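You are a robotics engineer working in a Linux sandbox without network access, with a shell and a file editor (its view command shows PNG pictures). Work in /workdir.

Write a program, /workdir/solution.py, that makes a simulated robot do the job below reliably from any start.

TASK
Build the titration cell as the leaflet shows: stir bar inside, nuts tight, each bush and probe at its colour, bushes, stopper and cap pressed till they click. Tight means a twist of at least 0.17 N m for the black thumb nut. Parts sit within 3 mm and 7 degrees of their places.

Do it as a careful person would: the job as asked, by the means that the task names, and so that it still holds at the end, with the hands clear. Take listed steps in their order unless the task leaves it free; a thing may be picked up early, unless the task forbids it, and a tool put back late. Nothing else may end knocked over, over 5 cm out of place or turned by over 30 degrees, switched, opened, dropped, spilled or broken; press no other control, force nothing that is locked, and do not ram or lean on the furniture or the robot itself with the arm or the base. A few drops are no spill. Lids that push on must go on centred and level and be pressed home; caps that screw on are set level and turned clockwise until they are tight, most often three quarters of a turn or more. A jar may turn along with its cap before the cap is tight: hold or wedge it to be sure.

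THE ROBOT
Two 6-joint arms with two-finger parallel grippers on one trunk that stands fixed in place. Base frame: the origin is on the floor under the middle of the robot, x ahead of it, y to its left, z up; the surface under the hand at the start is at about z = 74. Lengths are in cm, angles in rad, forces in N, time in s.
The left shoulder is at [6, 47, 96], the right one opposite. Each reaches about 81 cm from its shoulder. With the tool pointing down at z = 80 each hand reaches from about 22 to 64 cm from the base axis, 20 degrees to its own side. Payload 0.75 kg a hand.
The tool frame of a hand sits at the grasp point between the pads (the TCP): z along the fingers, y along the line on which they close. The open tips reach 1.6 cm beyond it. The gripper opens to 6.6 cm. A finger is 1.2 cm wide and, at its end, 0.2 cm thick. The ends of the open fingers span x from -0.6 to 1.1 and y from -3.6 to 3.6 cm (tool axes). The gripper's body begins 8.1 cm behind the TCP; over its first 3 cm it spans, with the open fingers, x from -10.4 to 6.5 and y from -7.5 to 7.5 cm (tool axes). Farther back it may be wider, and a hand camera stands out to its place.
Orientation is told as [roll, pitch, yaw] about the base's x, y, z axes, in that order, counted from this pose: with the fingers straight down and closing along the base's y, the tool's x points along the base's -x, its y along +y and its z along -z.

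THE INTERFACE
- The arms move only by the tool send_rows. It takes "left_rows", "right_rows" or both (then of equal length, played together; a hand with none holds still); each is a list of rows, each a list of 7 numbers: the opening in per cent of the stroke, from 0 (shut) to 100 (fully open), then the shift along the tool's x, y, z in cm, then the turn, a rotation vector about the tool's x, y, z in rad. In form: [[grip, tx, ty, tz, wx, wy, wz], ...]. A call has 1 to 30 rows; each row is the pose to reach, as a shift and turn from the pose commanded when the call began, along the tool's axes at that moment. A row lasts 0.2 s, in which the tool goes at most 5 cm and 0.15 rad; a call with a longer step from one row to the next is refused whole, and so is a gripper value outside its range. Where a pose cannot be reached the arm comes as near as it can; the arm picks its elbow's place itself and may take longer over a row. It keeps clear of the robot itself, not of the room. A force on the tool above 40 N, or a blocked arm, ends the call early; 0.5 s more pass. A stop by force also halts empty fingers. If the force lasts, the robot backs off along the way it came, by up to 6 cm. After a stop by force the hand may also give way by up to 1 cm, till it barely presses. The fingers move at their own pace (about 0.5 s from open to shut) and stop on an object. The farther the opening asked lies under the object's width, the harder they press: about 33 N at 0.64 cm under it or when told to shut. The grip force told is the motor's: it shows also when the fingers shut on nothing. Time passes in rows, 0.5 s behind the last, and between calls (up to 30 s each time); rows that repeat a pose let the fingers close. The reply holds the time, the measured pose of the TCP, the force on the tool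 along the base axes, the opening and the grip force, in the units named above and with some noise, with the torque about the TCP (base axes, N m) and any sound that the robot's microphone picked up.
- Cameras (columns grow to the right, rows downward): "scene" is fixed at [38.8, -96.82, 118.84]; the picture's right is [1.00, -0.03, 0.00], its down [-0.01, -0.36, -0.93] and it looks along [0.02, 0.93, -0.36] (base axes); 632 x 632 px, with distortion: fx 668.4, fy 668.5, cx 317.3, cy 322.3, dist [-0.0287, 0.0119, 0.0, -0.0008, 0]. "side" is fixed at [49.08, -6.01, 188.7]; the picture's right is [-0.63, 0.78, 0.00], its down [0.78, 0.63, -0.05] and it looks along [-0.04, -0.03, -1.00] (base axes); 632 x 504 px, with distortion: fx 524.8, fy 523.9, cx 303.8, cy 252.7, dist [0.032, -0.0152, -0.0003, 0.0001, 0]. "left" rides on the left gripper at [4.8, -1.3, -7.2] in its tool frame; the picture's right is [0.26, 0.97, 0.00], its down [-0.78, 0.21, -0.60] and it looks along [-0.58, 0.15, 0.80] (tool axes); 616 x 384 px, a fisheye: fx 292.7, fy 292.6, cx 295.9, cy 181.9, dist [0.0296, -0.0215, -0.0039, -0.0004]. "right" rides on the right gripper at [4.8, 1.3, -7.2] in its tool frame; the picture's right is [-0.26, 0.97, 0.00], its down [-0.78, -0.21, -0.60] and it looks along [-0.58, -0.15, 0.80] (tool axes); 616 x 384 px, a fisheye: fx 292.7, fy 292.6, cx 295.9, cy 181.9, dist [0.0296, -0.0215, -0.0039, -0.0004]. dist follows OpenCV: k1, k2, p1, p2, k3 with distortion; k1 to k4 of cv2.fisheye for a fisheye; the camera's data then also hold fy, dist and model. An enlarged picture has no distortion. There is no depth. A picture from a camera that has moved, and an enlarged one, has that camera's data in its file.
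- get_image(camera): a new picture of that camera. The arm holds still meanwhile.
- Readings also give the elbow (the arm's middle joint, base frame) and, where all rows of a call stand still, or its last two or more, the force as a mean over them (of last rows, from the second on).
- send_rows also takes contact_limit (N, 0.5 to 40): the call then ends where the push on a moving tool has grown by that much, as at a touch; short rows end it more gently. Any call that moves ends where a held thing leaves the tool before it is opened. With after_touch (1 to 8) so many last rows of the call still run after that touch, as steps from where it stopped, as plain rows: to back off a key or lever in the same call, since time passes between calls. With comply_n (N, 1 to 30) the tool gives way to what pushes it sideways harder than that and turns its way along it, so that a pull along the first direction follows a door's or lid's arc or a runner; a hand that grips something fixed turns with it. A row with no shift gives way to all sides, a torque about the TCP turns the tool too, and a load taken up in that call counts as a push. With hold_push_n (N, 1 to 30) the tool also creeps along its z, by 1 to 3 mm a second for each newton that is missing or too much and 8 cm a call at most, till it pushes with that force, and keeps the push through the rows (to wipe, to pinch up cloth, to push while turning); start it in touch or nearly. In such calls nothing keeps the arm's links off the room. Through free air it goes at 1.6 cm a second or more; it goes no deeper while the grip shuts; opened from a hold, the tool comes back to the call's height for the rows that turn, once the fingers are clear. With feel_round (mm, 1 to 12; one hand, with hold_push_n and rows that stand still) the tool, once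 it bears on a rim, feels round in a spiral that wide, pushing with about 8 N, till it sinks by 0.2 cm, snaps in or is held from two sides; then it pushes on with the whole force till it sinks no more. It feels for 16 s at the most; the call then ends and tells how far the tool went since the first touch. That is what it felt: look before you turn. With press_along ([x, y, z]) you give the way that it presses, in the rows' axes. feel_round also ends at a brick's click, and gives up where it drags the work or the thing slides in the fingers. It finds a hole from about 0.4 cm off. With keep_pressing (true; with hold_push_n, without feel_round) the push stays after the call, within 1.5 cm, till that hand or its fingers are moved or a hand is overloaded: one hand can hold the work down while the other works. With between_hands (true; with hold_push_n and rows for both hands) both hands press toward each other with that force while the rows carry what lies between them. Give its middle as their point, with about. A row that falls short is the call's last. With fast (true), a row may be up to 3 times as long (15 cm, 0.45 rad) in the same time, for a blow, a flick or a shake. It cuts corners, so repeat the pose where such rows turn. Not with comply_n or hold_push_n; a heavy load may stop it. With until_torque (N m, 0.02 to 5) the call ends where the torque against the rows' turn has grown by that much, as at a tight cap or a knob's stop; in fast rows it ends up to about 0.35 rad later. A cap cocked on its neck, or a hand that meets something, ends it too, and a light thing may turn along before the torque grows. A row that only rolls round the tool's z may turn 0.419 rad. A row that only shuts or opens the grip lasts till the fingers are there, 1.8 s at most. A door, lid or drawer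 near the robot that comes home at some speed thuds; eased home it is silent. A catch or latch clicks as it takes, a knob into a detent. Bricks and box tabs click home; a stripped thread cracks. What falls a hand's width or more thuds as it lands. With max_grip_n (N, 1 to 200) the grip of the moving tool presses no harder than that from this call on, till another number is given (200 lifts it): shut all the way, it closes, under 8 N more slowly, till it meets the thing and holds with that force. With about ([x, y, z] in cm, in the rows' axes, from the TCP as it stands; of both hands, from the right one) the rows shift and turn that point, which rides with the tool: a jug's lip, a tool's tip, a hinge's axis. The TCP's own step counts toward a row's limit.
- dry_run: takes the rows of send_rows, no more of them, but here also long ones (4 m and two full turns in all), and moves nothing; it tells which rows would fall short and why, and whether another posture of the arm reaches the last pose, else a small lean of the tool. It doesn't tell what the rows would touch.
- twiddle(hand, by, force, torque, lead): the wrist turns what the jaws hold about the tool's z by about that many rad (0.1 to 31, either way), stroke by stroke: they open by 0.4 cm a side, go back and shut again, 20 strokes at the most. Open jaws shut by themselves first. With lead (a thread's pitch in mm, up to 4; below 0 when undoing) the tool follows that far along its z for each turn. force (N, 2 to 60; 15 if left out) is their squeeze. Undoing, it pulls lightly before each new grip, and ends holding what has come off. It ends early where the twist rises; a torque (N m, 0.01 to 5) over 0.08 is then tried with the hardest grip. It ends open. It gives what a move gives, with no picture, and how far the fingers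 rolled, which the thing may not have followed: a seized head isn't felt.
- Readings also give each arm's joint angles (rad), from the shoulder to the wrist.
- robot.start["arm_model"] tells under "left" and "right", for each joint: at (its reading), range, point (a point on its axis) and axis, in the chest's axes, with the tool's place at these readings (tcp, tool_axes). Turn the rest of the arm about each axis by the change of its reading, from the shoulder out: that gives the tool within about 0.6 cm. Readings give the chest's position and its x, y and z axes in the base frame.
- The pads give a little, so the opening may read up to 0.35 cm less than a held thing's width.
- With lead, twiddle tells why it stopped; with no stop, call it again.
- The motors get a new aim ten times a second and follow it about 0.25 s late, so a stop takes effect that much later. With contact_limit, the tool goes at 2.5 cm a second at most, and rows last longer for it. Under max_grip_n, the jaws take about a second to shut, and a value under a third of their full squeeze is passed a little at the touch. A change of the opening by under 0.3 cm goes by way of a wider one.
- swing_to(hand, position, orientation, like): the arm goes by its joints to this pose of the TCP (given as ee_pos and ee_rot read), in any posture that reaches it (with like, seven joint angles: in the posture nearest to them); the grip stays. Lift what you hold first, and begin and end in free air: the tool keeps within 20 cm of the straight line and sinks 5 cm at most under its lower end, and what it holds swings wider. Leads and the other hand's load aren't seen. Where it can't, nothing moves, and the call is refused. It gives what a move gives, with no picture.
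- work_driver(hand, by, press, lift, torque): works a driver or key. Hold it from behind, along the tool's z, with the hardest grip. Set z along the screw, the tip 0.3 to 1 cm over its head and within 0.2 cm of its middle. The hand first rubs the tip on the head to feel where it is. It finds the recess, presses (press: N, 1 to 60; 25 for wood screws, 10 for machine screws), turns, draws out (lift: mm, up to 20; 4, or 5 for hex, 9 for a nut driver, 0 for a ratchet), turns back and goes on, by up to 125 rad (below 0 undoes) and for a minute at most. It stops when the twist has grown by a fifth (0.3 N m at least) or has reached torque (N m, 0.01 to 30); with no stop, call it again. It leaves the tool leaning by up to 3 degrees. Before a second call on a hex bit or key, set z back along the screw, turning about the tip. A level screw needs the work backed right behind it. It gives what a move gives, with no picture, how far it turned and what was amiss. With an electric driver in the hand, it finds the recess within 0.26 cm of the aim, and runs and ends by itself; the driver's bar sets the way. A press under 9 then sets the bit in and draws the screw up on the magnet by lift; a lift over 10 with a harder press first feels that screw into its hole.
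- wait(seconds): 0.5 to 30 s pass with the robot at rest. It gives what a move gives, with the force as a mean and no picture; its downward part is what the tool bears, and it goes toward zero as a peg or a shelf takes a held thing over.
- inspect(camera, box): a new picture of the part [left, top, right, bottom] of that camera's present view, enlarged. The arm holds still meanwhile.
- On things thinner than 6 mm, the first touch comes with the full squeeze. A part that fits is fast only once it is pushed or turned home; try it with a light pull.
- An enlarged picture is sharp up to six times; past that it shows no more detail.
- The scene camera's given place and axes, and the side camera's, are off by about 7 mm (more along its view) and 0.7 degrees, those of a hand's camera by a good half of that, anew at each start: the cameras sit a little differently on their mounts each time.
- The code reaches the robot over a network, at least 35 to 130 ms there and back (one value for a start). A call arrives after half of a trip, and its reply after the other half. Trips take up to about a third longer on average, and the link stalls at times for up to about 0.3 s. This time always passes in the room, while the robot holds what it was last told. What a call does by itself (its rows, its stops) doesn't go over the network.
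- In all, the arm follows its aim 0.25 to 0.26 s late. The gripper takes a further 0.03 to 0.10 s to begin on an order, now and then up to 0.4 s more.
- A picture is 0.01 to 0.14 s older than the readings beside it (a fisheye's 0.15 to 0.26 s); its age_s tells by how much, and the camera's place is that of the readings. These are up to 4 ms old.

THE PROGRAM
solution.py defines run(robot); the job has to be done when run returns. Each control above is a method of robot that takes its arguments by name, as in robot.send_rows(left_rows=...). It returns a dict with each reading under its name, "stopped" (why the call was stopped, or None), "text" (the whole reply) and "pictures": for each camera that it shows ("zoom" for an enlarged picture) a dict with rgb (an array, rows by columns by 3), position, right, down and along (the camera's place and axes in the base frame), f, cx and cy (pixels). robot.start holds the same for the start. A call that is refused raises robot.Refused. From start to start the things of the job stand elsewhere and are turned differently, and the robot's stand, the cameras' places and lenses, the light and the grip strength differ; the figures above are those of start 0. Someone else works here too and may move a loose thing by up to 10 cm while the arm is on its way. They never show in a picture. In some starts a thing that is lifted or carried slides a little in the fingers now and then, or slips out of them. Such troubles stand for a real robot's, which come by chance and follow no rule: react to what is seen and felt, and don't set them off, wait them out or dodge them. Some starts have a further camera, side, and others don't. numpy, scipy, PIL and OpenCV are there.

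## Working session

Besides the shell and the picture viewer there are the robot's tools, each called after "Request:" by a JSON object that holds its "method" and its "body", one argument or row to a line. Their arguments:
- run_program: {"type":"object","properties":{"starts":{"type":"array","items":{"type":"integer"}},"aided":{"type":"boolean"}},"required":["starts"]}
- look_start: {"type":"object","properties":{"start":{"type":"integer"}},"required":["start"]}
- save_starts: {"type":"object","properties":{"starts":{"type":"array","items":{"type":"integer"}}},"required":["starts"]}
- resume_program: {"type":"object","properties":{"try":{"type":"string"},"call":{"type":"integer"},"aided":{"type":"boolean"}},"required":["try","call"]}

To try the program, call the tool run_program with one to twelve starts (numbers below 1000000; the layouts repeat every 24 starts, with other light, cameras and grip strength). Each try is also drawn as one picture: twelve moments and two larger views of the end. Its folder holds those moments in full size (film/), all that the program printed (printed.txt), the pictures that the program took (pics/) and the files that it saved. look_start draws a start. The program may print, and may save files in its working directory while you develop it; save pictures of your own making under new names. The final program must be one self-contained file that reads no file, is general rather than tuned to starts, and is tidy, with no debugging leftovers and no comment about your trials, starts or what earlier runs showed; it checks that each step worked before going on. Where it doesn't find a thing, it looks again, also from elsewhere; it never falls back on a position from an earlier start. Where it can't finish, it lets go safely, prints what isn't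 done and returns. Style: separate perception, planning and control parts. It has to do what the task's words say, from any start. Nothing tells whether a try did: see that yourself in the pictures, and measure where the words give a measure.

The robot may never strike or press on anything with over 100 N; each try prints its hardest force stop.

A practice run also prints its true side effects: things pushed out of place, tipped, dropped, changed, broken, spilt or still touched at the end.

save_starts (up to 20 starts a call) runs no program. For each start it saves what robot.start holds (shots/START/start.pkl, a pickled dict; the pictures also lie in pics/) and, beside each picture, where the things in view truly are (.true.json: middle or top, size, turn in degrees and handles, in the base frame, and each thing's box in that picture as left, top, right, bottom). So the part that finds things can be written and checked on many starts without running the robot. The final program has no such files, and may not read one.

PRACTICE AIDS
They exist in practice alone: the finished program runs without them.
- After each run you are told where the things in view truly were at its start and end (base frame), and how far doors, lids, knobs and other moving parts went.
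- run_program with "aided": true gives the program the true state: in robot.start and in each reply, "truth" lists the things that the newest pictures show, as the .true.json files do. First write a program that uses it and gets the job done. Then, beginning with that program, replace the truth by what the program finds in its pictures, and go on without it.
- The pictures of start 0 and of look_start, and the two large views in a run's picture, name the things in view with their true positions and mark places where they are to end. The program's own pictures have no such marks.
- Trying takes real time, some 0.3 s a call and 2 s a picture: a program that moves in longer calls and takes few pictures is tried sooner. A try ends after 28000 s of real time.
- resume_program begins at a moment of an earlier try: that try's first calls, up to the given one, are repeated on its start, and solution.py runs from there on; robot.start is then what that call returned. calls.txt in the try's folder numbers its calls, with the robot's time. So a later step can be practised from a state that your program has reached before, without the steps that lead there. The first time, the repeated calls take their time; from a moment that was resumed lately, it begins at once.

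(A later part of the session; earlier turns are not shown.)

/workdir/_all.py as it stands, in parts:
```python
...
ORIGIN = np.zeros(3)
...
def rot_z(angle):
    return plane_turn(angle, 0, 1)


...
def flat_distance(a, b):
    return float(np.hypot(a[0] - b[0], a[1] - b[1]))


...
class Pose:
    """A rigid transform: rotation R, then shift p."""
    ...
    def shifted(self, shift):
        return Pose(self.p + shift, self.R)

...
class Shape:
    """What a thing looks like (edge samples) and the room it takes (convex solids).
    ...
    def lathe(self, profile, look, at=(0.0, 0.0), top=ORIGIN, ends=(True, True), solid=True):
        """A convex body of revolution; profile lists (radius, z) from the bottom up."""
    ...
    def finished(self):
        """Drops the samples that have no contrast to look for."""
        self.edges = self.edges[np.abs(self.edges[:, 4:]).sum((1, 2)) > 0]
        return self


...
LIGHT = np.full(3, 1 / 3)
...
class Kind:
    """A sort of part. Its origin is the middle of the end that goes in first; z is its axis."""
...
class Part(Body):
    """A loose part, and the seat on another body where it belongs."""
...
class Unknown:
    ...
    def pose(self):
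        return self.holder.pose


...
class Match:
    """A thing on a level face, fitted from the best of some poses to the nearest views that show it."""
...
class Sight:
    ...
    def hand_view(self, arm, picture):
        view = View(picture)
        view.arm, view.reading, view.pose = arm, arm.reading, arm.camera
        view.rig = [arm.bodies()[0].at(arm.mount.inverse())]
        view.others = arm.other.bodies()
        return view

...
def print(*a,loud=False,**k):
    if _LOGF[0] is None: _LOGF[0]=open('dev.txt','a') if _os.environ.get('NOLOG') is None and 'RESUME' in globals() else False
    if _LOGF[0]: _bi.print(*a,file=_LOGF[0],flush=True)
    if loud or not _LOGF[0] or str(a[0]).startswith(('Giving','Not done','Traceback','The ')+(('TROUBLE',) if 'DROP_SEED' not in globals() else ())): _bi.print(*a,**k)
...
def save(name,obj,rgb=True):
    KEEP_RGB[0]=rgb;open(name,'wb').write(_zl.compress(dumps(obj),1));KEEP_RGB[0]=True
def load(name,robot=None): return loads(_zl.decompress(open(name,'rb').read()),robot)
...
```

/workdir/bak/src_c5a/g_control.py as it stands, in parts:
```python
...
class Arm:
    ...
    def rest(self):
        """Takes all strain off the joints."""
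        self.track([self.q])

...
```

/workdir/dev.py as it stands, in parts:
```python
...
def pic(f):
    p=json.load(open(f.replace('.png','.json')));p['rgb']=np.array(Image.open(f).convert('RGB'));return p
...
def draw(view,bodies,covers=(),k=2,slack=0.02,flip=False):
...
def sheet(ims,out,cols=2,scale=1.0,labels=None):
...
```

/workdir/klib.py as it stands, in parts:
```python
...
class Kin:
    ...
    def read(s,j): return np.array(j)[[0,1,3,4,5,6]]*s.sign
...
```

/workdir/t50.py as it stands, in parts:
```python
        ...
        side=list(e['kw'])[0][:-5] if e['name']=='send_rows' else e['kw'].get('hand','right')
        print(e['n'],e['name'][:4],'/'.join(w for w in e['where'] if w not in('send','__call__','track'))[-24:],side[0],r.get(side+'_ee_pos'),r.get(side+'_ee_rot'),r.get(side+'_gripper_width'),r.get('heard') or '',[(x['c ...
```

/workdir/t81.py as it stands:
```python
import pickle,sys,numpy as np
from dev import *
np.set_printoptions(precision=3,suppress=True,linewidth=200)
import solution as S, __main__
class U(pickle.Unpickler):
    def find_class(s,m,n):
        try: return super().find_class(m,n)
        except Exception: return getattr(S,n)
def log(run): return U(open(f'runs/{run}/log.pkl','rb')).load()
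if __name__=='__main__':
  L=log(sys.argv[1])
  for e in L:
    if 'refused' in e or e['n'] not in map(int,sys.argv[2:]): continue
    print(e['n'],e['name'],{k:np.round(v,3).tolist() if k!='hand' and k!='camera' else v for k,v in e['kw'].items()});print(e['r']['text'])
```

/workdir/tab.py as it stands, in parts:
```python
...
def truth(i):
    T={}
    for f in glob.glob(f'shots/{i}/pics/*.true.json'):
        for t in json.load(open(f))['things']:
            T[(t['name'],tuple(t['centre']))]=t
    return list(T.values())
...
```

View /workdir/v/a.png

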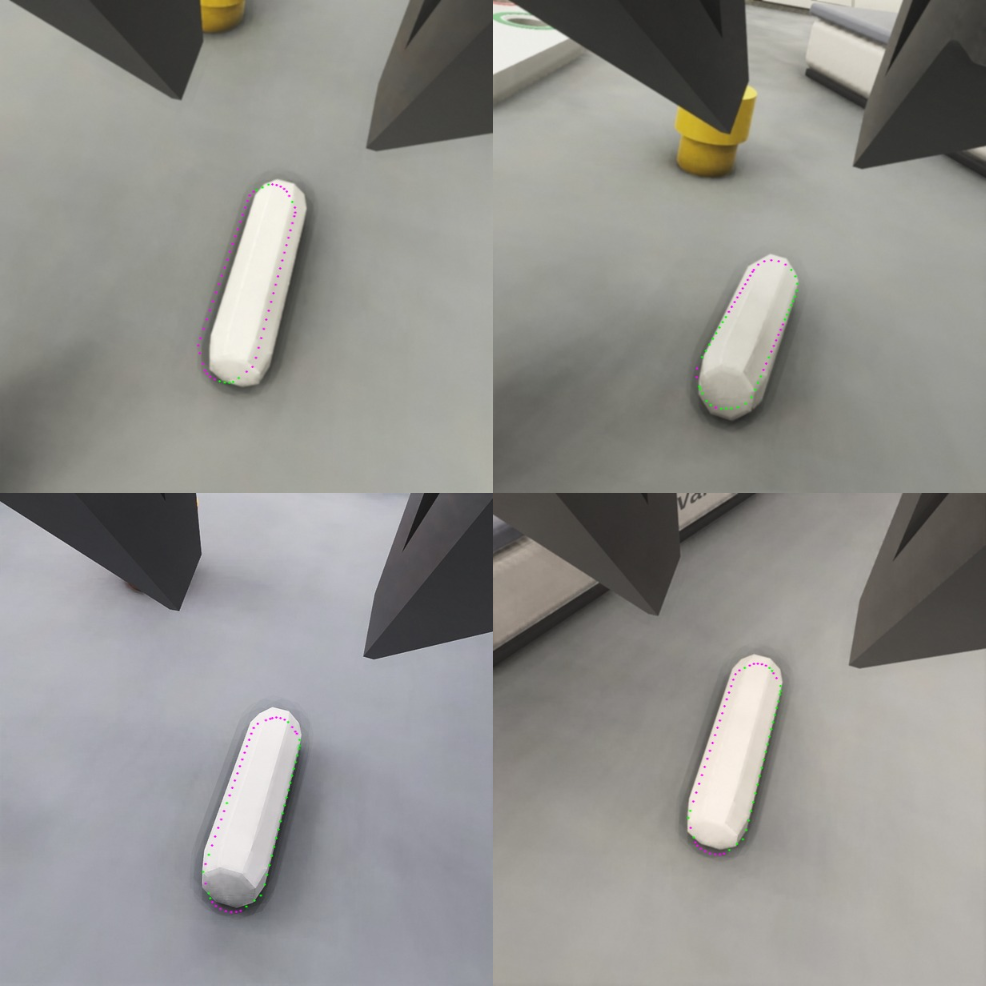

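```bash
cd /workdir; export OMP_NUM_THREADS=1; grep -n -A1 '^BAR' bak/src_c11a/b_things.py; python3 -c "
import tab
for t in tab.truth(0): print(t)" | head -3; ls runs/035_start29/pics | head -70 | tail -12; cat src/d_vision.py
```

```text
149:BAR = Kind(Shape(0.15).lathe([(0.34, 0), (0.48, 0.2), (0.48, 3.2), (0.34, 3.4)], LIGHT).finished(),
150-           "white", (0.3, 3.1), 0.9, stands=False)
{'name': 'long stir bar', 'centre': [27.4, 15.9, 74.5], 'size': [3.4, 0.9, 0.9], 'yaw': 41.0, 'tilt': 0, 'foot_top_z': [74.0, 74.9], 'box': [373, 43, 386, 67]}
{'name': 'cell lid', 'centre': [54.6, 26.5, 75.5], 'size': [18.2, 10.8, 3.0], 'yaw': -7.0, 'tilt': 0, 'foot_top_z': [74.0, 77.0], 'box': [341, 184, 399, 252]}
{'name': 'blue electrode', 'centre': [53.4, -27.3, 79.8], 'size': [1.5, 1.5, 10.4], 'yaw': -107.0, 'tilt': 0, 'foot_top_z': [74.6, 85.0]}
1003_left.json
1003_left.png
1006_left.json
1006_left.png
1009_left.json
1009_left.png
1015_right.json
1015_right.png
1018_right.json
1018_right.png
101_left.json
101_left.png
# ======================================================================================
# Perception: pictures, and fitting shapes to their edges
# ======================================================================================

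FISHEYE_RIM = 1.05
FAINTEST_STEP, CLEAR_STEP = 3.0, 16.0
# For each colour: the middle and half width of its hues in degrees, and its least saturation.
HUE_RANGES = {"red": (-1, 11, 0.42), "orange": (24, 13, 0.3), "yellow": (51, 13, 0.4),
              "green": (135, 25, 0.25), "blue": (222, 14, 0.42), "purple": (293, 25, 0.18)}


def lens_forward(model, dist, rays):
    """Rays in a camera's axes to distorted coordinates at unit focal length."""
    if model == "fisheye":
        across = np.hypot(rays[..., 0], rays[..., 1]) + 1e-12
        angle = np.minimum(np.arctan2(across, rays[..., 2]), 1.35)
        bent = angle * np.polyval([*dist[::-1], 1.0], angle ** 2)
        return rays[..., :2] * (bent / across)[..., None]
    xy = rays[..., :2] / np.maximum(rays[..., 2:], 1e-3)
    if dist is None:
        return xy
    k1, k2, p1, p2, k3 = dist
    x, y = xy[..., 0], xy[..., 1]
    r2 = np.minimum(x * x + y * y, 2.0)
    gain = 1 + r2 * (k1 + r2 * (k2 + r2 * k3))
    return np.stack([x * gain + 2 * p1 * x * y + p2 * (r2 + 2 * x * x),
                     y * gain + p1 * (r2 + 2 * y * y) + 2 * p2 * x * y], -1)


class View:
    """A picture with its lens. told is the camera's pose by the robot, pose the best known.

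    rig lists the bodies that ride with the camera, in its frame, and others the other arm's.
    """

    def __init__(self, picture):
        axes = np.array([picture[k] for k in ("right", "down", "along")], float).T
        self.told = Pose(picture["position"], Rotation.from_matrix(axes).as_matrix())
        self.pose = self.told
        self.focal = np.array([picture["f"], picture.get("fy", picture["f"])], float)
        self.centre = np.array([picture["cx"], picture["cy"]], float)
        self.model = picture.get("model")
        self.dist = None if picture.get("dist") is None else np.array(picture["dist"], float)
        self.rgb = np.asarray(picture["rgb"], np.uint8)
        self.size = np.array(self.rgb.shape[1::-1])
        self.blurs, self.rig, self.others = {}, [], []

    def at(self, pose):
        view = copy.copy(self)
        view.pose = pose
        return view

    def blurred(self, sigma):
        if sigma not in self.blurs:
            self.blurs[sigma] = cv2.GaussianBlur(self.rgb, (0, 0), sigma)
        return self.blurs[sigma]

    @cached_property
    def masks(self):
        """For each colour, the pixels that have it."""
        value, low = self.rgb.max(-1), self.rgb.min(-1)
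        plain = (low > 50) & (value < 245) & (low > 0.78 * value)
        grey = np.median(self.rgb[plain], axis=0) if plain.any() else np.full(3, 128.0)
        balanced = (self.blurred(0.6) / grey).astype(np.float32)
        hue, saturation, value = cv2.split(cv2.cvtColor(balanced, cv2.COLOR_RGB2HSV))
        masks = {colour: (np.abs((hue - middle + 180) % 360 - 180) < half)
                 & (saturation > least) & (value > 0.2)
                 for colour, (middle, half, least) in HUE_RANGES.items()}
        coarse = np.clip(np.where(value < 0.6, 1.0, value)[::4, ::4] * 100, 0, 255)
        around = cv2.resize(cv2.medianBlur(coarse.astype(np.uint8), 31), tuple(self.size)) / 100
        masks["black"] = (value < 0.72 * around) & (saturation < 0.3)
        masks["white"] = (value > 1.1 * around) & (saturation < 0.15)
        return masks

    def project(self, points):
        rays = (np.asarray(points) - self.pose.p) @ self.pose.R
        return lens_forward(self.model, self.dist, rays) * self.focal + self.centre

    def rays(self, pixels):
        """Directions, in base axes, along which these pixels look."""
        bent = (np.asarray(pixels, float) - self.centre) / self.focal
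        ideal = bent.copy()
        for _ in range(12):
            if self.model == "fisheye":
                angle = np.linalg.norm(ideal, axis=-1, keepdims=True) + 1e-12
                rays = np.concatenate([ideal * np.sin(angle) / angle, np.cos(angle)], -1)
            else:
                rays = np.concatenate([ideal, np.ones_like(ideal[..., :1])], -1)
            ideal = ideal + bent - lens_forward(self.model, self.dist, rays)
        return unit(rays) @ self.pose.R.T

    def on_level(self, pixels, z):
        rays = self.rays(pixels)
        return self.pose.p + rays * (z - self.pose.p[2]) / np.minimum(rays[..., 2:], -1e-3)

    def contains(self, pixels, margin=3.0):
        inside = ((pixels > margin) & (pixels < self.size - 1 - margin)).all(-1)
        if self.model == "fisheye":
            inside &= np.linalg.norm((pixels - self.centre) / self.focal, axis=-1) < FISHEYE_RIM
        return inside

    def shows(self, points, covers):
        """Which of the points are in the picture and behind none of the covers."""
        shown = self.contains(self.project(points))
        for cover in [*(b.at(self.pose @ b.pose) for b in self.rig), *self.others, *covers]:
            if shown.any():
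                shown[shown] = ~cover.hides(self.pose.p, points[shown], cover.shape.halo)
        return shown

    def scale(self, points):
        """Pixels per cm at these points."""
        return self.focal[0] / np.linalg.norm(np.asarray(points) - self.pose.p, axis=-1)

    def slopes(self, points):
        """Pixels, and how they change as the points move: n x 2 and n x 2 x 3."""
        pixels = self.project(points)
        moved = self.project(points[:, None] + 1e-4 * np.eye(3))
        return pixels, (moved - pixels[:, None]).transpose(0, 2, 1) / 1e-4

    def sample(self, pixels, sigma=0.6):
        flat = np.asarray(pixels, np.float32).reshape(-1, pixels.shape[-2], 2)
        colours = cv2.remap(self.blurred(sigma), flat, None, cv2.INTER_LINEAR,
                            borderMode=cv2.BORDER_REPLICATE)
        return colours.reshape(*pixels.shape[:-1], 3).astype(np.float32)


class Edges:
    """The edges that a body should show in a view, and where the picture has them."""

    def __init__(self, view, body, covers, most=500):
        self.view, self.body = view, body
        point, tangent, first, second, look, crease = body.shape.edges.transpose(1, 0, 2)
        toward = unit(body.pose.inverse()(view.pose.p) - point)
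        facing = (first * toward).sum(1), (second * toward).sum(1)
        is_outline = (facing[0] > 0) != (facing[1] > 0)
        is_crease = (facing[0] > 0.08) & (facing[1] > 0.08)
        contrast = np.where(is_outline[:, None], look, crease * is_crease[:, None])
        outward = np.where(is_outline[:, None], first + second, second - first)
        keep = np.flatnonzero(np.abs(contrast).sum(1) > 0)
        keep = keep[~body.hides(view.pose.p, body.pose(point[keep]), -0.03)]
        keep = keep[view.shows(body.pose(point[keep]), [c for c in covers if c.name != body.name])]
        keep = keep[::len(keep) // most + 1]
        self.local, self.contrast, self.is_outline = point[keep], contrast[keep], is_outline[keep]
        self.pixels, slopes = view.slopes(body.pose(self.local))
        along = unit(np.einsum("nij,nj->ni", slopes, tangent[keep] @ body.pose.R.T))
        across = along[:, ::-1] * [1, -1]
        side = np.einsum("ni,nij,nj->n", across, slopes, outward[keep] @ body.pose.R.T)
        self.along, self.across = along, across * np.sign(side)[:, None]
        self.found = self.pixels.copy()
        self.weight, self.offset = np.zeros((2, len(keep)))

    def __len__(self):
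        return len(self.local)

    def steps(self, colour_steps):
        """How strongly colour steps (outside to inside) agree with the expected contrast."""
        contrast = self.contrast.reshape(len(self), *[1] * (colour_steps.ndim - 2), 3)
        either = np.linalg.norm(colour_steps, axis=-1) * 0.5
        return np.where(contrast[..., 0] == EITHER[0], either, (colour_steps * contrast).sum(-1))

    def search(self, reach):
        """Looks for each edge up to reach pixels to either side of where it should be."""
        if not len(self):
            return self
        pitch = 0.5 if reach < 6 else 1.0
        half = int(reach / pitch) + 3
        offsets = np.arange(-half, half + 1) * pitch
        line = self.pixels[:, None] + self.across[:, None] * offsets[:, None]
        sigma = 0.6 if reach < 6 else 1.0
        colours = sum(self.view.sample(line + s * self.along[:, None], sigma)
                      for s in (-1.2, 0.0, 1.2)) / 3
        span = round(1 / pitch)
        strength = self.steps(colours[:, :-2 * span] - colours[:, 2 * span:])
        offsets = offsets[span:-span]
        inner = strength[:, 1:-1]
        peak = (inner >= strength[:, :-2]) & (inner > strength[:, 2:]) & (inner > FAINTEST_STEP)
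        merit = peak * np.sqrt(np.clip(inner, 0, 90)) * np.exp(-(offsets[1:-1] / reach) ** 2)
        rows, best = np.arange(len(self)), merit.argmax(1)
        a, b, c = (strength[rows, best + k] for k in range(3))
        fraction = np.clip(0.5 * (a - c) / np.minimum(a - 2 * b + c, -1e-6), -0.5, 0.5)
        self.offset = offsets[best + 1] + fraction * pitch
        self.found = self.pixels + self.across * self.offset[:, None]
        self.weight = (merit[rows, best] > 0) * np.clip(b / CLEAR_STEP, 0.0, 1.0)
        return self

    def hits(self):
        """Which of the edges the picture shows just where they should be."""
        tolerance = 0.9 + 0.035 * self.view.scale(self.body.middle)
        self.search(tolerance + 1.0)
        return (self.weight > 0) & (np.abs(self.offset) < tolerance)

    def spill(self, colour):
        """The share of the outline, all sides counting alike, beyond which a colour goes on."""
        across = self.across[self.is_outline]
        if len(across) < 8:
            return 0.3
        beyond = self.pixels[self.is_outline] + across * (1.0 + 0.08 * self.view.scale(self.body.middle))
        columns, rows = np.clip(beyond.round().astype(int), 0, self.view.size - 1).T
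        return np.average(self.view.masks[colour][rows, columns],
                          weights=1 / np.exp(4 * across @ across.T).sum(1))

    def score(self, pixels, sigma):
        """How well the edges match at other pixels (n x trials x 2), for each trial."""
        def step(direction):
            reach = direction[:, None] * 1.3 * sigma
            return self.steps(self.view.sample(pixels - reach, sigma)
                              - self.view.sample(pixels + reach, sigma))

        across, along = step(self.across), np.abs(step(self.along))
        match = (across - along * (across > 0)) / (np.abs(across) + along + 0.3 * CLEAR_STEP)
        return (match * self.view.contains(pixels)).sum(0)


class Unknown:
    """The pose of a view or body, to be estimated under a Gaussian prior along the base axes."""

    def __init__(self, holder, deviations, prior=None):
        self.holder, self.prior = holder, prior or holder.pose
        self.root = np.diag(1 / np.array(deviations, float))
        self.covariance = np.diag(deviations) ** 2

    @property
    def pose(self):
        return self.holder.pose


def spread(shift, turn):
    return [*np.broadcast_to(shift, 3), *np.broadcast_to(turn, 3)]


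def fit(views, bodies, covers, unknowns, reach, ties=()):
    """Moves the unknowns till the bodies' edges lie on those in the pictures.

    covers are the things that may hide them; reach is the first search range in cm.
    A tie (a, b, expected, deviations) holds unknown b near a pose expected in the frame of a.
    """
    count = 6 * len(unknowns)
    for stage in (1.0, 0.5, 0.2, 0.0, 0.0):
        found = []
        for view, body in itertools.product(views, bodies):
            edges = Edges(view, body, covers)
            if len(edges):
                scale = np.median(view.scale(body.pose(edges.local)))
                pixels = float(np.clip(stage * reach * scale, 2.0 + 0.02 * scale, 40.0))
                found.append((edges.search(pixels), pixels, 0.7 + 0.008 * scale))
        for _ in range(3):
            normal, pull = np.zeros((count, count)), np.zeros(count)

            def add(rows, misses):
                normal[:] += rows.T @ rows
                pull[:] += rows.T @ misses

            for k, unknown in enumerate(unknowns):
                rows = np.zeros((6, count))
                rows[:, 6 * k:6 * k + 6] = unknown.root
                add(rows, unknown.root @ unknown.pose.twist_to(unknown.prior))
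            for tie in ties:
                add(*tie_rows(tie, unknowns))
            for edges, pixels, noise in found:
                add(*edge_rows(edges, unknowns, max(0.5 * noise, 0.2 * pixels), noise))
            step = np.linalg.solve(normal, pull)
            for k, unknown in enumerate(unknowns):
                unknown.holder.pose = unknown.pose.nudged(step[6 * k:6 * k + 6])
    covariance = np.linalg.inv(normal)
    for k, unknown in enumerate(unknowns):
        unknown.covariance = covariance[6 * k:6 * k + 6, 6 * k:6 * k + 6]


def edge_rows(edges, unknowns, softness, noise):
    points = edges.body.pose(edges.local)
    pixels, slopes = edges.view.slopes(points)
    miss = ((edges.found - pixels) * edges.across).sum(1)
    gradient = np.einsum("ni,nij->nj", edges.across, slopes)
    rows = np.zeros((len(edges), 6 * len(unknowns)))
    for k, unknown in enumerate(unknowns):
        sign = (unknown.holder is edges.body) - (unknown.holder is edges.view)
        if sign:
            rows[:, 6 * k:6 * k + 6] = sign * np.c_[gradient,
                                                    np.cross(points - unknown.pose.p, gradient)]
    root = np.sqrt(edges.weight / (1 + (miss / softness) ** 2)) / max(noise, 2 * softness)
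    return rows * root[:, None], miss * root


def tie_rows(tie, unknowns):
    a, b, expected, deviations = tie
    root = np.diag(1 / np.array(deviations, float))
    rows = np.zeros((6, 6 * len(unknowns)))
    i, j = 6 * unknowns.index(a), 6 * unknowns.index(b)
    rows[:, i:i + 6], rows[:, j:j + 6] = -root @ lever(b.pose.p - a.pose.p), root
    return rows, root @ b.pose.twist_to(a.pose @ expected)


def support(views, bodies, covers, least=12):
    """The share of the expected edges that the pictures show; 0 if too few are in view."""
    hits = np.concatenate([Edges(view, body, covers).hits()
                           for view, body in itertools.product(views, bodies)])
    return float(hits.mean()) if len(hits) >= least else 0.0


def in_sight(view, bodies, covers, least=40):
    """Whether a view should show enough of some bodies' edges to be located by them."""
    return sum(len(Edges(view, body, covers)) for body in bodies) >= least


def best_move(views, bodies, covers, twists, about, grain):
    """Of many small moves of the bodies, the one after which their edges match best.

    The twists turn about a point and lie about grain cm apart at the bodies.
    Returns that twist and the mean score of the edges.
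    """
    turns = Rotation.from_rotvec(twists[:, 3:]).as_matrix()
    total, count = np.zeros(len(twists)), 0
    for view, body in itertools.product(views, bodies):
        edges = Edges(view, body, covers, 120)
        if len(edges):
            sigma = float(np.clip(round(grain * view.scale(body.middle) / 1.5), 1, 6))
            moved = np.einsum("tij,nj->nti", turns, body.pose(edges.local) - about)
            total += edges.score(view.project(moved + about + twists[:, :3]), sigma)
            count += len(edges)
    merit = total * (1 - 0.1 * (twists ** 2).sum(1) / ((twists ** 2).sum(1).max() + 1e-9))
    best = int(np.argmax(merit))
    return twists[best], total[best] / max(count, 40)


def sweep(views, body, covers, ways, size, about):
    """Moves a body along three twists, its far end by up to size, to where its edges match best."""
    reach = np.linalg.norm(body.pose(body.shape.hull.corners) - about, axis=1).max()
    twists = grid(*[span(size, size / 5)] * 3) @ ways * spread(1.0, 1 / max(reach, 2.5))
    twist, _ = best_move(views, [body], covers, twists, about, size / 5)
    body.pose = body.pose.turned(rot_exp(twist[3:]), about).shifted(twist[:3])


def aim_camera(view, bodies, covers, angle):
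    """Turns a view's pose, by up to an angle, to where the bodies' edges match best."""
    distance = np.linalg.norm(bodies[0].middle - view.pose.p)
    for size in (angle, angle / 4):
        turns = grid(span(size, size / 8), span(size, size / 8), span(size, size / 4)) @ view.pose.R.T
        twist, _ = best_move([view], bodies, covers, np.c_[0 * turns, turns], view.pose.p,
                             distance * size / 8)
        view.pose = view.pose.nudged(-twist)
```

```bash
cd /workdir; export OMP_NUM_THREADS=1; cat > t85.py <<'E'
from t81 import *
import re
def state_before(run,n):
    fs=[f for f in sorted(glob.glob(f'runs/{run}/state_*.bin')+glob.glob(f'runs/{run}/find_*.bin'),key=lambda f:f[-8:]) if int(f[-8:-4])<n]
    return load(fs[-1]) if fs else None
def spots(run,key='stir',name='stir bar'):
    L=[e for e in log(run) if 'r' in e]
    for k,e in enumerate(L):
        if 'spot' not in e['where']: continue
        side=e['kw']['camera'];T=[t for t in e['r'].get('truth') or [] if key in t['name']]
        pos=[x['r'][side+'_ee_pos'] for x in L[:k] if side+'_ee_pos' in x['r']][-1]
        if not T or flat_distance(np.array(T[0]['centre']),np.array(pos))>2.5 or T[0]['centre'][2]>76 or e['n']>300: continue
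        job=state_before(run,e['n'])
        if job is None: continue
        arm=[a for a in job.arms if a.side==side][0]
        for a in job.arms: a.aim,a.reading,a.offsets,p,R=e['before'][a.side];a.bias=Pose(p,R)
        arm.width=[x['r'][side+'_gripper_width'] for x in L[:k] if side+'_ee_pos' in x['r']][-1]
        f=glob.glob(f'runs/{run}/pics/{e["n"]:03d}_*.png')
        if not f: continue
        view=job.sight.hand_view(arm,pic(f[0]));view.arm=None
        c=job.world.cell.pose.p;t=T[0];off=c-[round((c[0]-3)/5)*5+3,round(c[1]/5)*5,74]
        yield run,e['n'],view,np.array(t['centre'])+off,t['yaw']
if __name__=='__main__':
    D=[]
    for d in sorted(glob.glob('runs/03[0-5]_start*')):
        try: D+=list(spots(d[5:]))
        except Exception as ex: print(d,repr(ex)[:100])
    print(len(D));save('barspots.bin',D)
E
python3 t85.py; cat > t86.py <<'E'
from t85 import *
D=load('barspots.bin')
def kind(r,re_,ch,L):
    return Kind(Shape(0.15).lathe([(re_,0),(r,ch),(r,L-ch),(re_,L)],LIGHT).finished(),"white",(0.3,L-0.3),0.9,stands=False)
for dims in eval(sys.argv[1]):
    K=kind(*dims);S=[];ims=[]
    for run,n,view,c,yaw in D:
        p=Part('bar',K,None,ORIGIN);rest=K.rests['lying'];p.pose=Pose([c[0],c[1],74],rot_z(np.radians(yaw)))@rest.shifted(-rest(K.mark)*[1,1,0])
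        m=Match(p,[p.pose],[view],0.1,[]);S.append(m.share)
        if len(sys.argv)>2 and m.views: ims.append((m.share,draw(m.views[0],[m.body],k=1,flip=True)))
    print(dims,np.percentile(S,[0,3,10,25,50,75,90]).round(2),flush=True)
if ims:
    ims.sort(key=lambda x:x[0]);ims=ims[:12];sheet([i for _,i in ims],'v/a.png',4,0.55,[round(s,2) for s,_ in ims])
E
python3 t86.py '[(.44,.25,.28,3.3),(.46,.3,.22,3.4),(.47,.3,.2,3.4),(.49,.34,.2,3.4),(.48,.34,.2,3.4)]' 1
```

```text
18
(0.44, 0.25, 0.28, 3.3) [0.   0.   0.   0.11 0.33 0.42 0.56]
(0.46, 0.3, 0.22, 3.4) [0.   0.   0.   0.1  0.27 0.4  0.61]
(0.47, 0.3, 0.2, 3.4) [0.   0.   0.   0.12 0.28 0.38 0.6 ]
(0.49, 0.34, 0.2, 3.4) [0.   0.   0.06 0.12 0.29 0.39 0.66]
(0.48, 0.34, 0.2, 3.4) [0.   0.   0.06 0.13 0.28 0.4  0.66]
```

View /workdir/v/a.png

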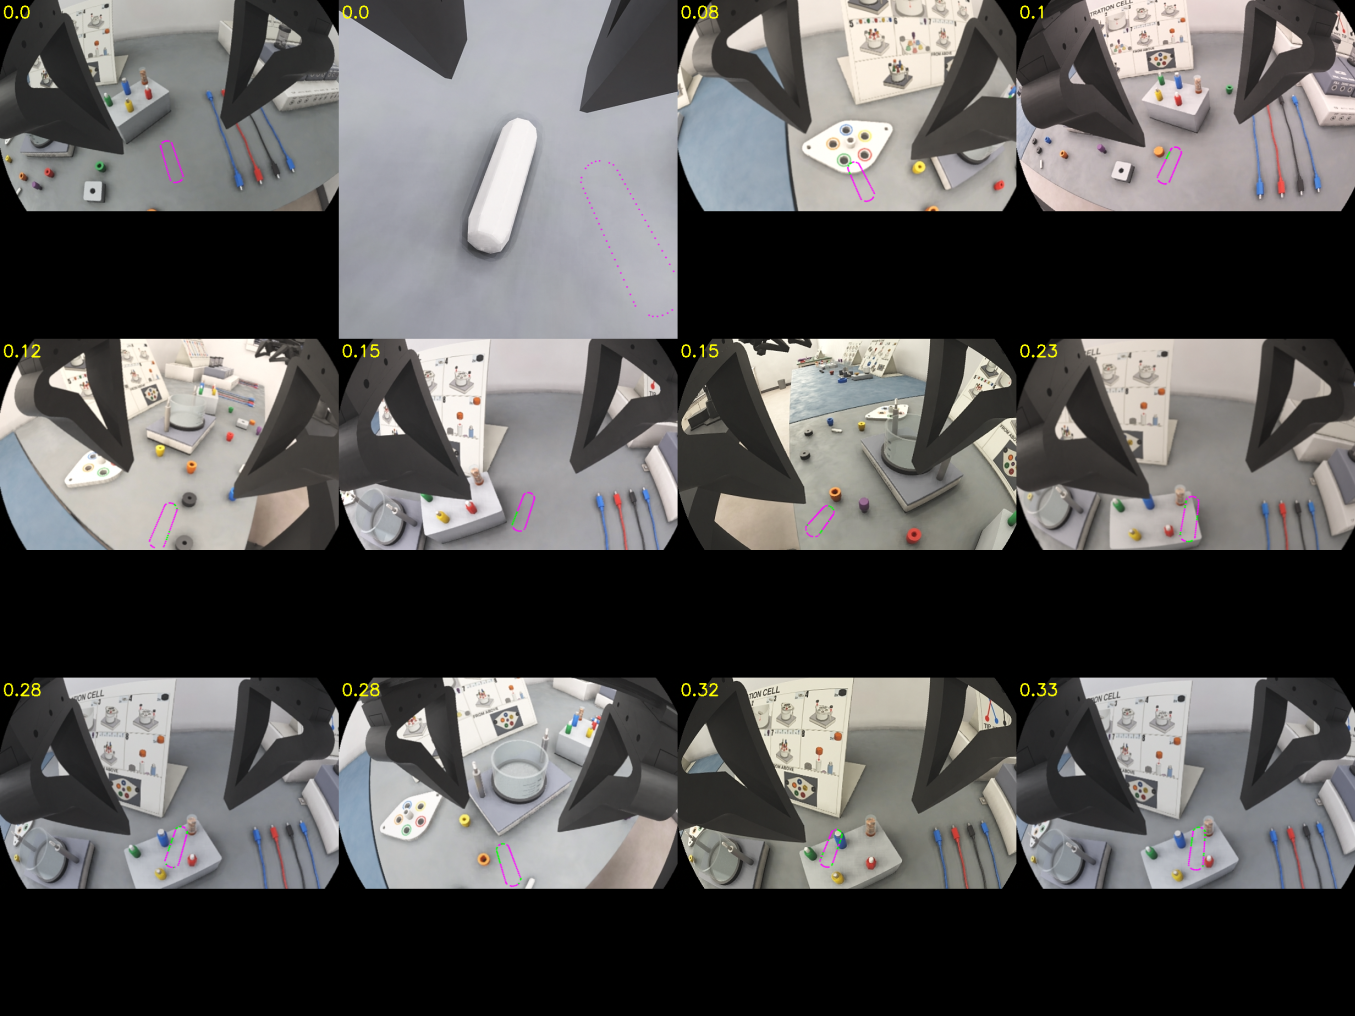

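```bash
cd /workdir; export OMP_NUM_THREADS=1; ls runs/035_start29/pics | grep png | sort -n | head -40 | tr '\n' ' '; echo; ls runs/035_start29/pics | grep -c zoom.png; grep -c inspect runs/035_start29/calls.txt; du -sh runs; df -h . | tail -1
```

```text
000_left.png 000_right.png 000_scene.png 000_side.png 001_scene.png 007_left.png 011_left.png 015_left.png 018_left.png 022_left.png 025_left.png 029_left.png 032_left.png 036_left.png 040_right.png 043_right.png 047_right.png 050_right.png 054_right.png 057_right.png 061_right.png 064_right.png 068_right.png 073_zoom.png 079_left.png 082_left.png 086_left.png 091_zoom.png 098_left.png 101_left.png 105_left.png 110_zoom.png 117_left.png 120_left.png 123_left.png 128_zoom.png 135_left.png 138_left.png 142_left.png 146_zoom.png 
52
52
12G	runs
/dev/vda        252G   14G   68G  17% /
```

```bash
cd /workdir; export OMP_NUM_THREADS=1; python3 - <<'E'
s=open('t85.py').read()
s=s.replace("""        f=glob.glob(f'runs/{run}/pics/{e["n"]:03d}_*.png')
        if not f: continue
""","""        f=[zoom_file(run,L,e['n'])]
""").replace("def spots(","""def zoom_file(run,L,n):
    return sorted(glob.glob(f'runs/{run}/pics/*_zoom.png'),key=lambda f:int(os.path.basename(f).split('_')[0]))[sum(e['name']=='inspect' and e['n']<n for e in L)]
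def spots(""").replace("T[0]['centre'][2]>76 or","T[0]['centre'][2]>76 or")
open('t85.py','w').write(s)
E
python3 t85.py; python3 t86.py '[(.44,.25,.28,3.3),(.46,.3,.22,3.4),(.47,.3,.2,3.4),(.49,.34,.2,3.4),(.48,.34,.2,3.4)]' 1
```

```text
83
(0.44, 0.25, 0.28, 3.3) [0.47 0.53 0.55 0.64 0.75 0.86 0.91]
(0.46, 0.3, 0.22, 3.4) [0.65 0.67 0.7  0.8  0.87 0.92 1.  ]
(0.47, 0.3, 0.2, 3.4) [0.75 0.79 0.82 0.83 0.88 0.95 1.  ]
(0.49, 0.34, 0.2, 3.4) [0.75 0.78 0.8  0.82 0.87 0.94 0.98]
(0.48, 0.34, 0.2, 3.4) [0.78 0.78 0.8  0.82 0.82 0.85 0.92]
```

View /workdir/v/a.png

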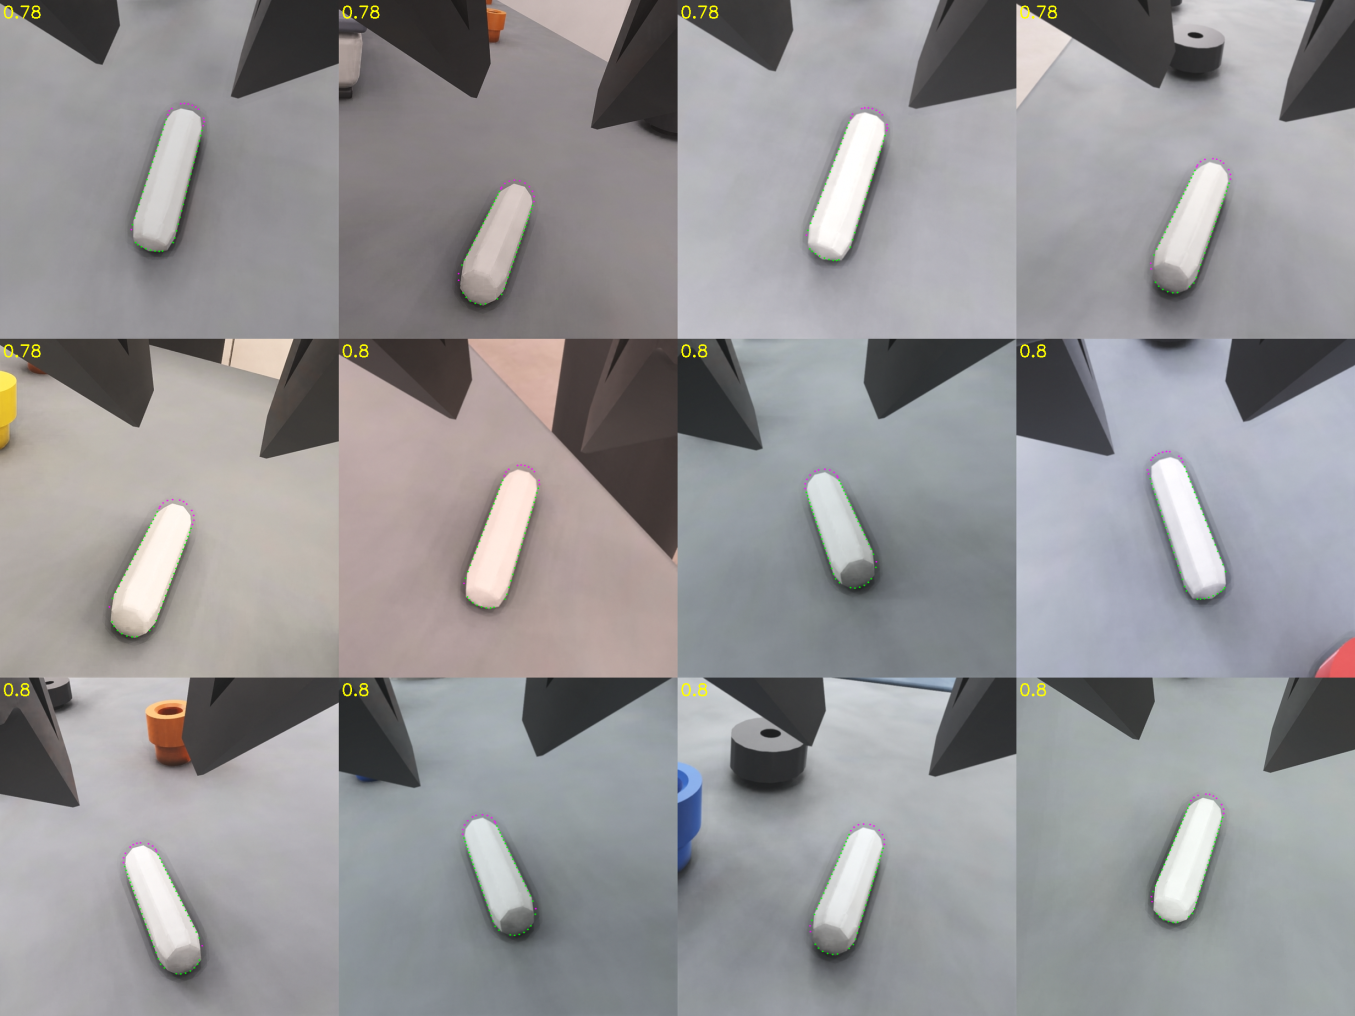

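```bash
cd /workdir; export OMP_NUM_THREADS=1; python3 t86.py '[(.48,.3,.3,3.4),(.48,.3,.4,3.4),(.48,.33,.35,3.4),(.48,.27,.3,3.4),(.49,.3,.35,3.4),(.485,.3,.28,3.35),(.485,.34,.3,3.3)]'; cat t70.py t74.py
```

```text
(0.48, 0.3, 0.3, 3.4) [0.83 0.89 0.92 0.95 0.98 0.98 1.  ]
(0.48, 0.3, 0.4, 3.4) [0.85 0.86 0.89 0.92 0.95 0.97 0.98]
(0.48, 0.33, 0.35, 3.4) [0.82 0.84 0.87 0.88 0.9  0.97 0.99]
(0.48, 0.27, 0.3, 3.4) [0.86 0.91 0.94 0.95 0.97 0.98 1.  ]
(0.49, 0.3, 0.35, 3.4) [0.88 0.94 0.96 0.96 0.97 0.99 0.99]
(0.485, 0.3, 0.28, 3.35) [0.92 0.94 0.95 0.97 0.98 0.98 1.  ]
(0.485, 0.34, 0.3, 3.3) [0.91 0.97 0.97 0.98 0.98 1.   1.  ]
# whole survey benchmark
from t58 import *
GLOBAL['quiet']=True
files=[f for f in sorted(glob.glob('runs/0[23]*/explore.bin')) if re.search(sys.argv[2],f)][int(sys.argv[1])::2]
for f in files:
    job=load(f);T=truth_of(int(re.search(r'start(\d+)',f)[1])%24);t0=time.time();GLOBAL['matches']=[]
    c=job.world.cell.pose;job.world.__init__();job.world.cell.pose=c
    job.sight.survey([placed(v) for v in job.views]);out=[];worst=(9,)
    for part,ms in GLOBAL['matches']:
        n='nut' if 'nut' in part.name else part.name;d=lambda b:min(flat_distance(b.middle,t) for t in T[n])
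        if part.pose is None or d(part)>1.3: out.append((n,part.pose and part.middle[:2].round(),part.pose and round(d(part),1)))
        t=max([m.likelihood for m in ms if d(m.body)<1.3],default=0);fa=max([m.likelihood for m in ms if d(m.body)>2],default=0)
        if n!='cap': worst=min(worst,(round(t-fa,2),n,round(t,2)))
    N=job.world.steps[2];out+=['SAME']*(all(n.pose for n in N) and flat_distance(N[0].middle,N[1].middle)<2)
    b=[b for b in job.world.fixtures if b.name=='block']
    print(f[5:-12],round(time.time()-t0),'WRONG %s'%out if out else 'ok','%.2f %s %.2f'%worst,(b[0].pose.p-job.world.cell.pose.p)[:2].round() if b else 'NO BLOCK',flush=True)
# retrieve benchmark on old find files
from t58 import *
GLOBAL['quiet']=True
runs=sorted({f.split('/')[1] for f in glob.glob('runs/*/find_*.bin') if re.match(sys.argv[2],f[5:])})[int(sys.argv[1])::2]
for r in runs:
    names=[re.match(r'  found (.*?) (\(|None)',l)[1] for l in open(f'runs/{r}/dev.txt') if l.startswith('  found')]
    files=sorted(glob.glob(f'runs/{r}/find_*.bin'));log=pickle.load(open(f'runs/{r}/log.pkl','rb'))
    if len(names)!=len(files): print(r,'mismatch');continue
    for name,f in zip(names,files):
        job=load(f);n=int(f[-8:-4]);part=[p for p in job.world.parts if p.name==name][0];old=part.pose and part.middle;part.pose=None;views=job.views;arm=views[0].arm
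        part.mirages=[]
        tr={}
        for e in log:
            if e['n']<=n and 'r' in e and e['r'].get('truth'):
                t=e['r']['truth'];t=t.get('things',t) if isinstance(t,dict) else t
                for x in t:
                    k='nut' if 'nut' in x['name'] else NAME.get(x['name'],x['name'].replace('port ',''))
                    if k==('nut' if 'nut' in name else name): tr.setdefault(e['n'],[]).append(np.array(x['centre']))
        T=tr[max(tr)] if tr else []
        place=min(job.planner.haunts(part),key=lambda p:np.linalg.norm(arm.linkage.tool(job.planner.round_trip(arm,p)[0]).p-arm.linkage.tool(views[0].reading+arm.offsets).p))
        GLOBAL['matches']=[];t0=time.time();seat=None
        if part.host.pose and flat_distance(place,part.home.p)<4: seat=job.sight.in_seat(part,views)
        if not seat: job.sight.around(part,views,place)
        ms=sorted([m for _,x in GLOBAL['matches'] for m in x],key=lambda m:-m.likelihood)
        d=lambda p:min([np.linalg.norm(p-t) for t in T],default=99)
        print(r,n,name,'%.0fs'%(time.time()-t0),'SEAT' if seat else '','truth %.0f from place'%min([flat_distance(place,t) for t in T],default=99),'old','-' if old is None else '%.1f'%d(old),'|',' '.join('%.2f(%s)'%(m.likelihood,'T%.1f'%d(m.body.middle) if d(m.body.middle)<1.8 else 'f') for m in ms[:3]),flush=True)
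```

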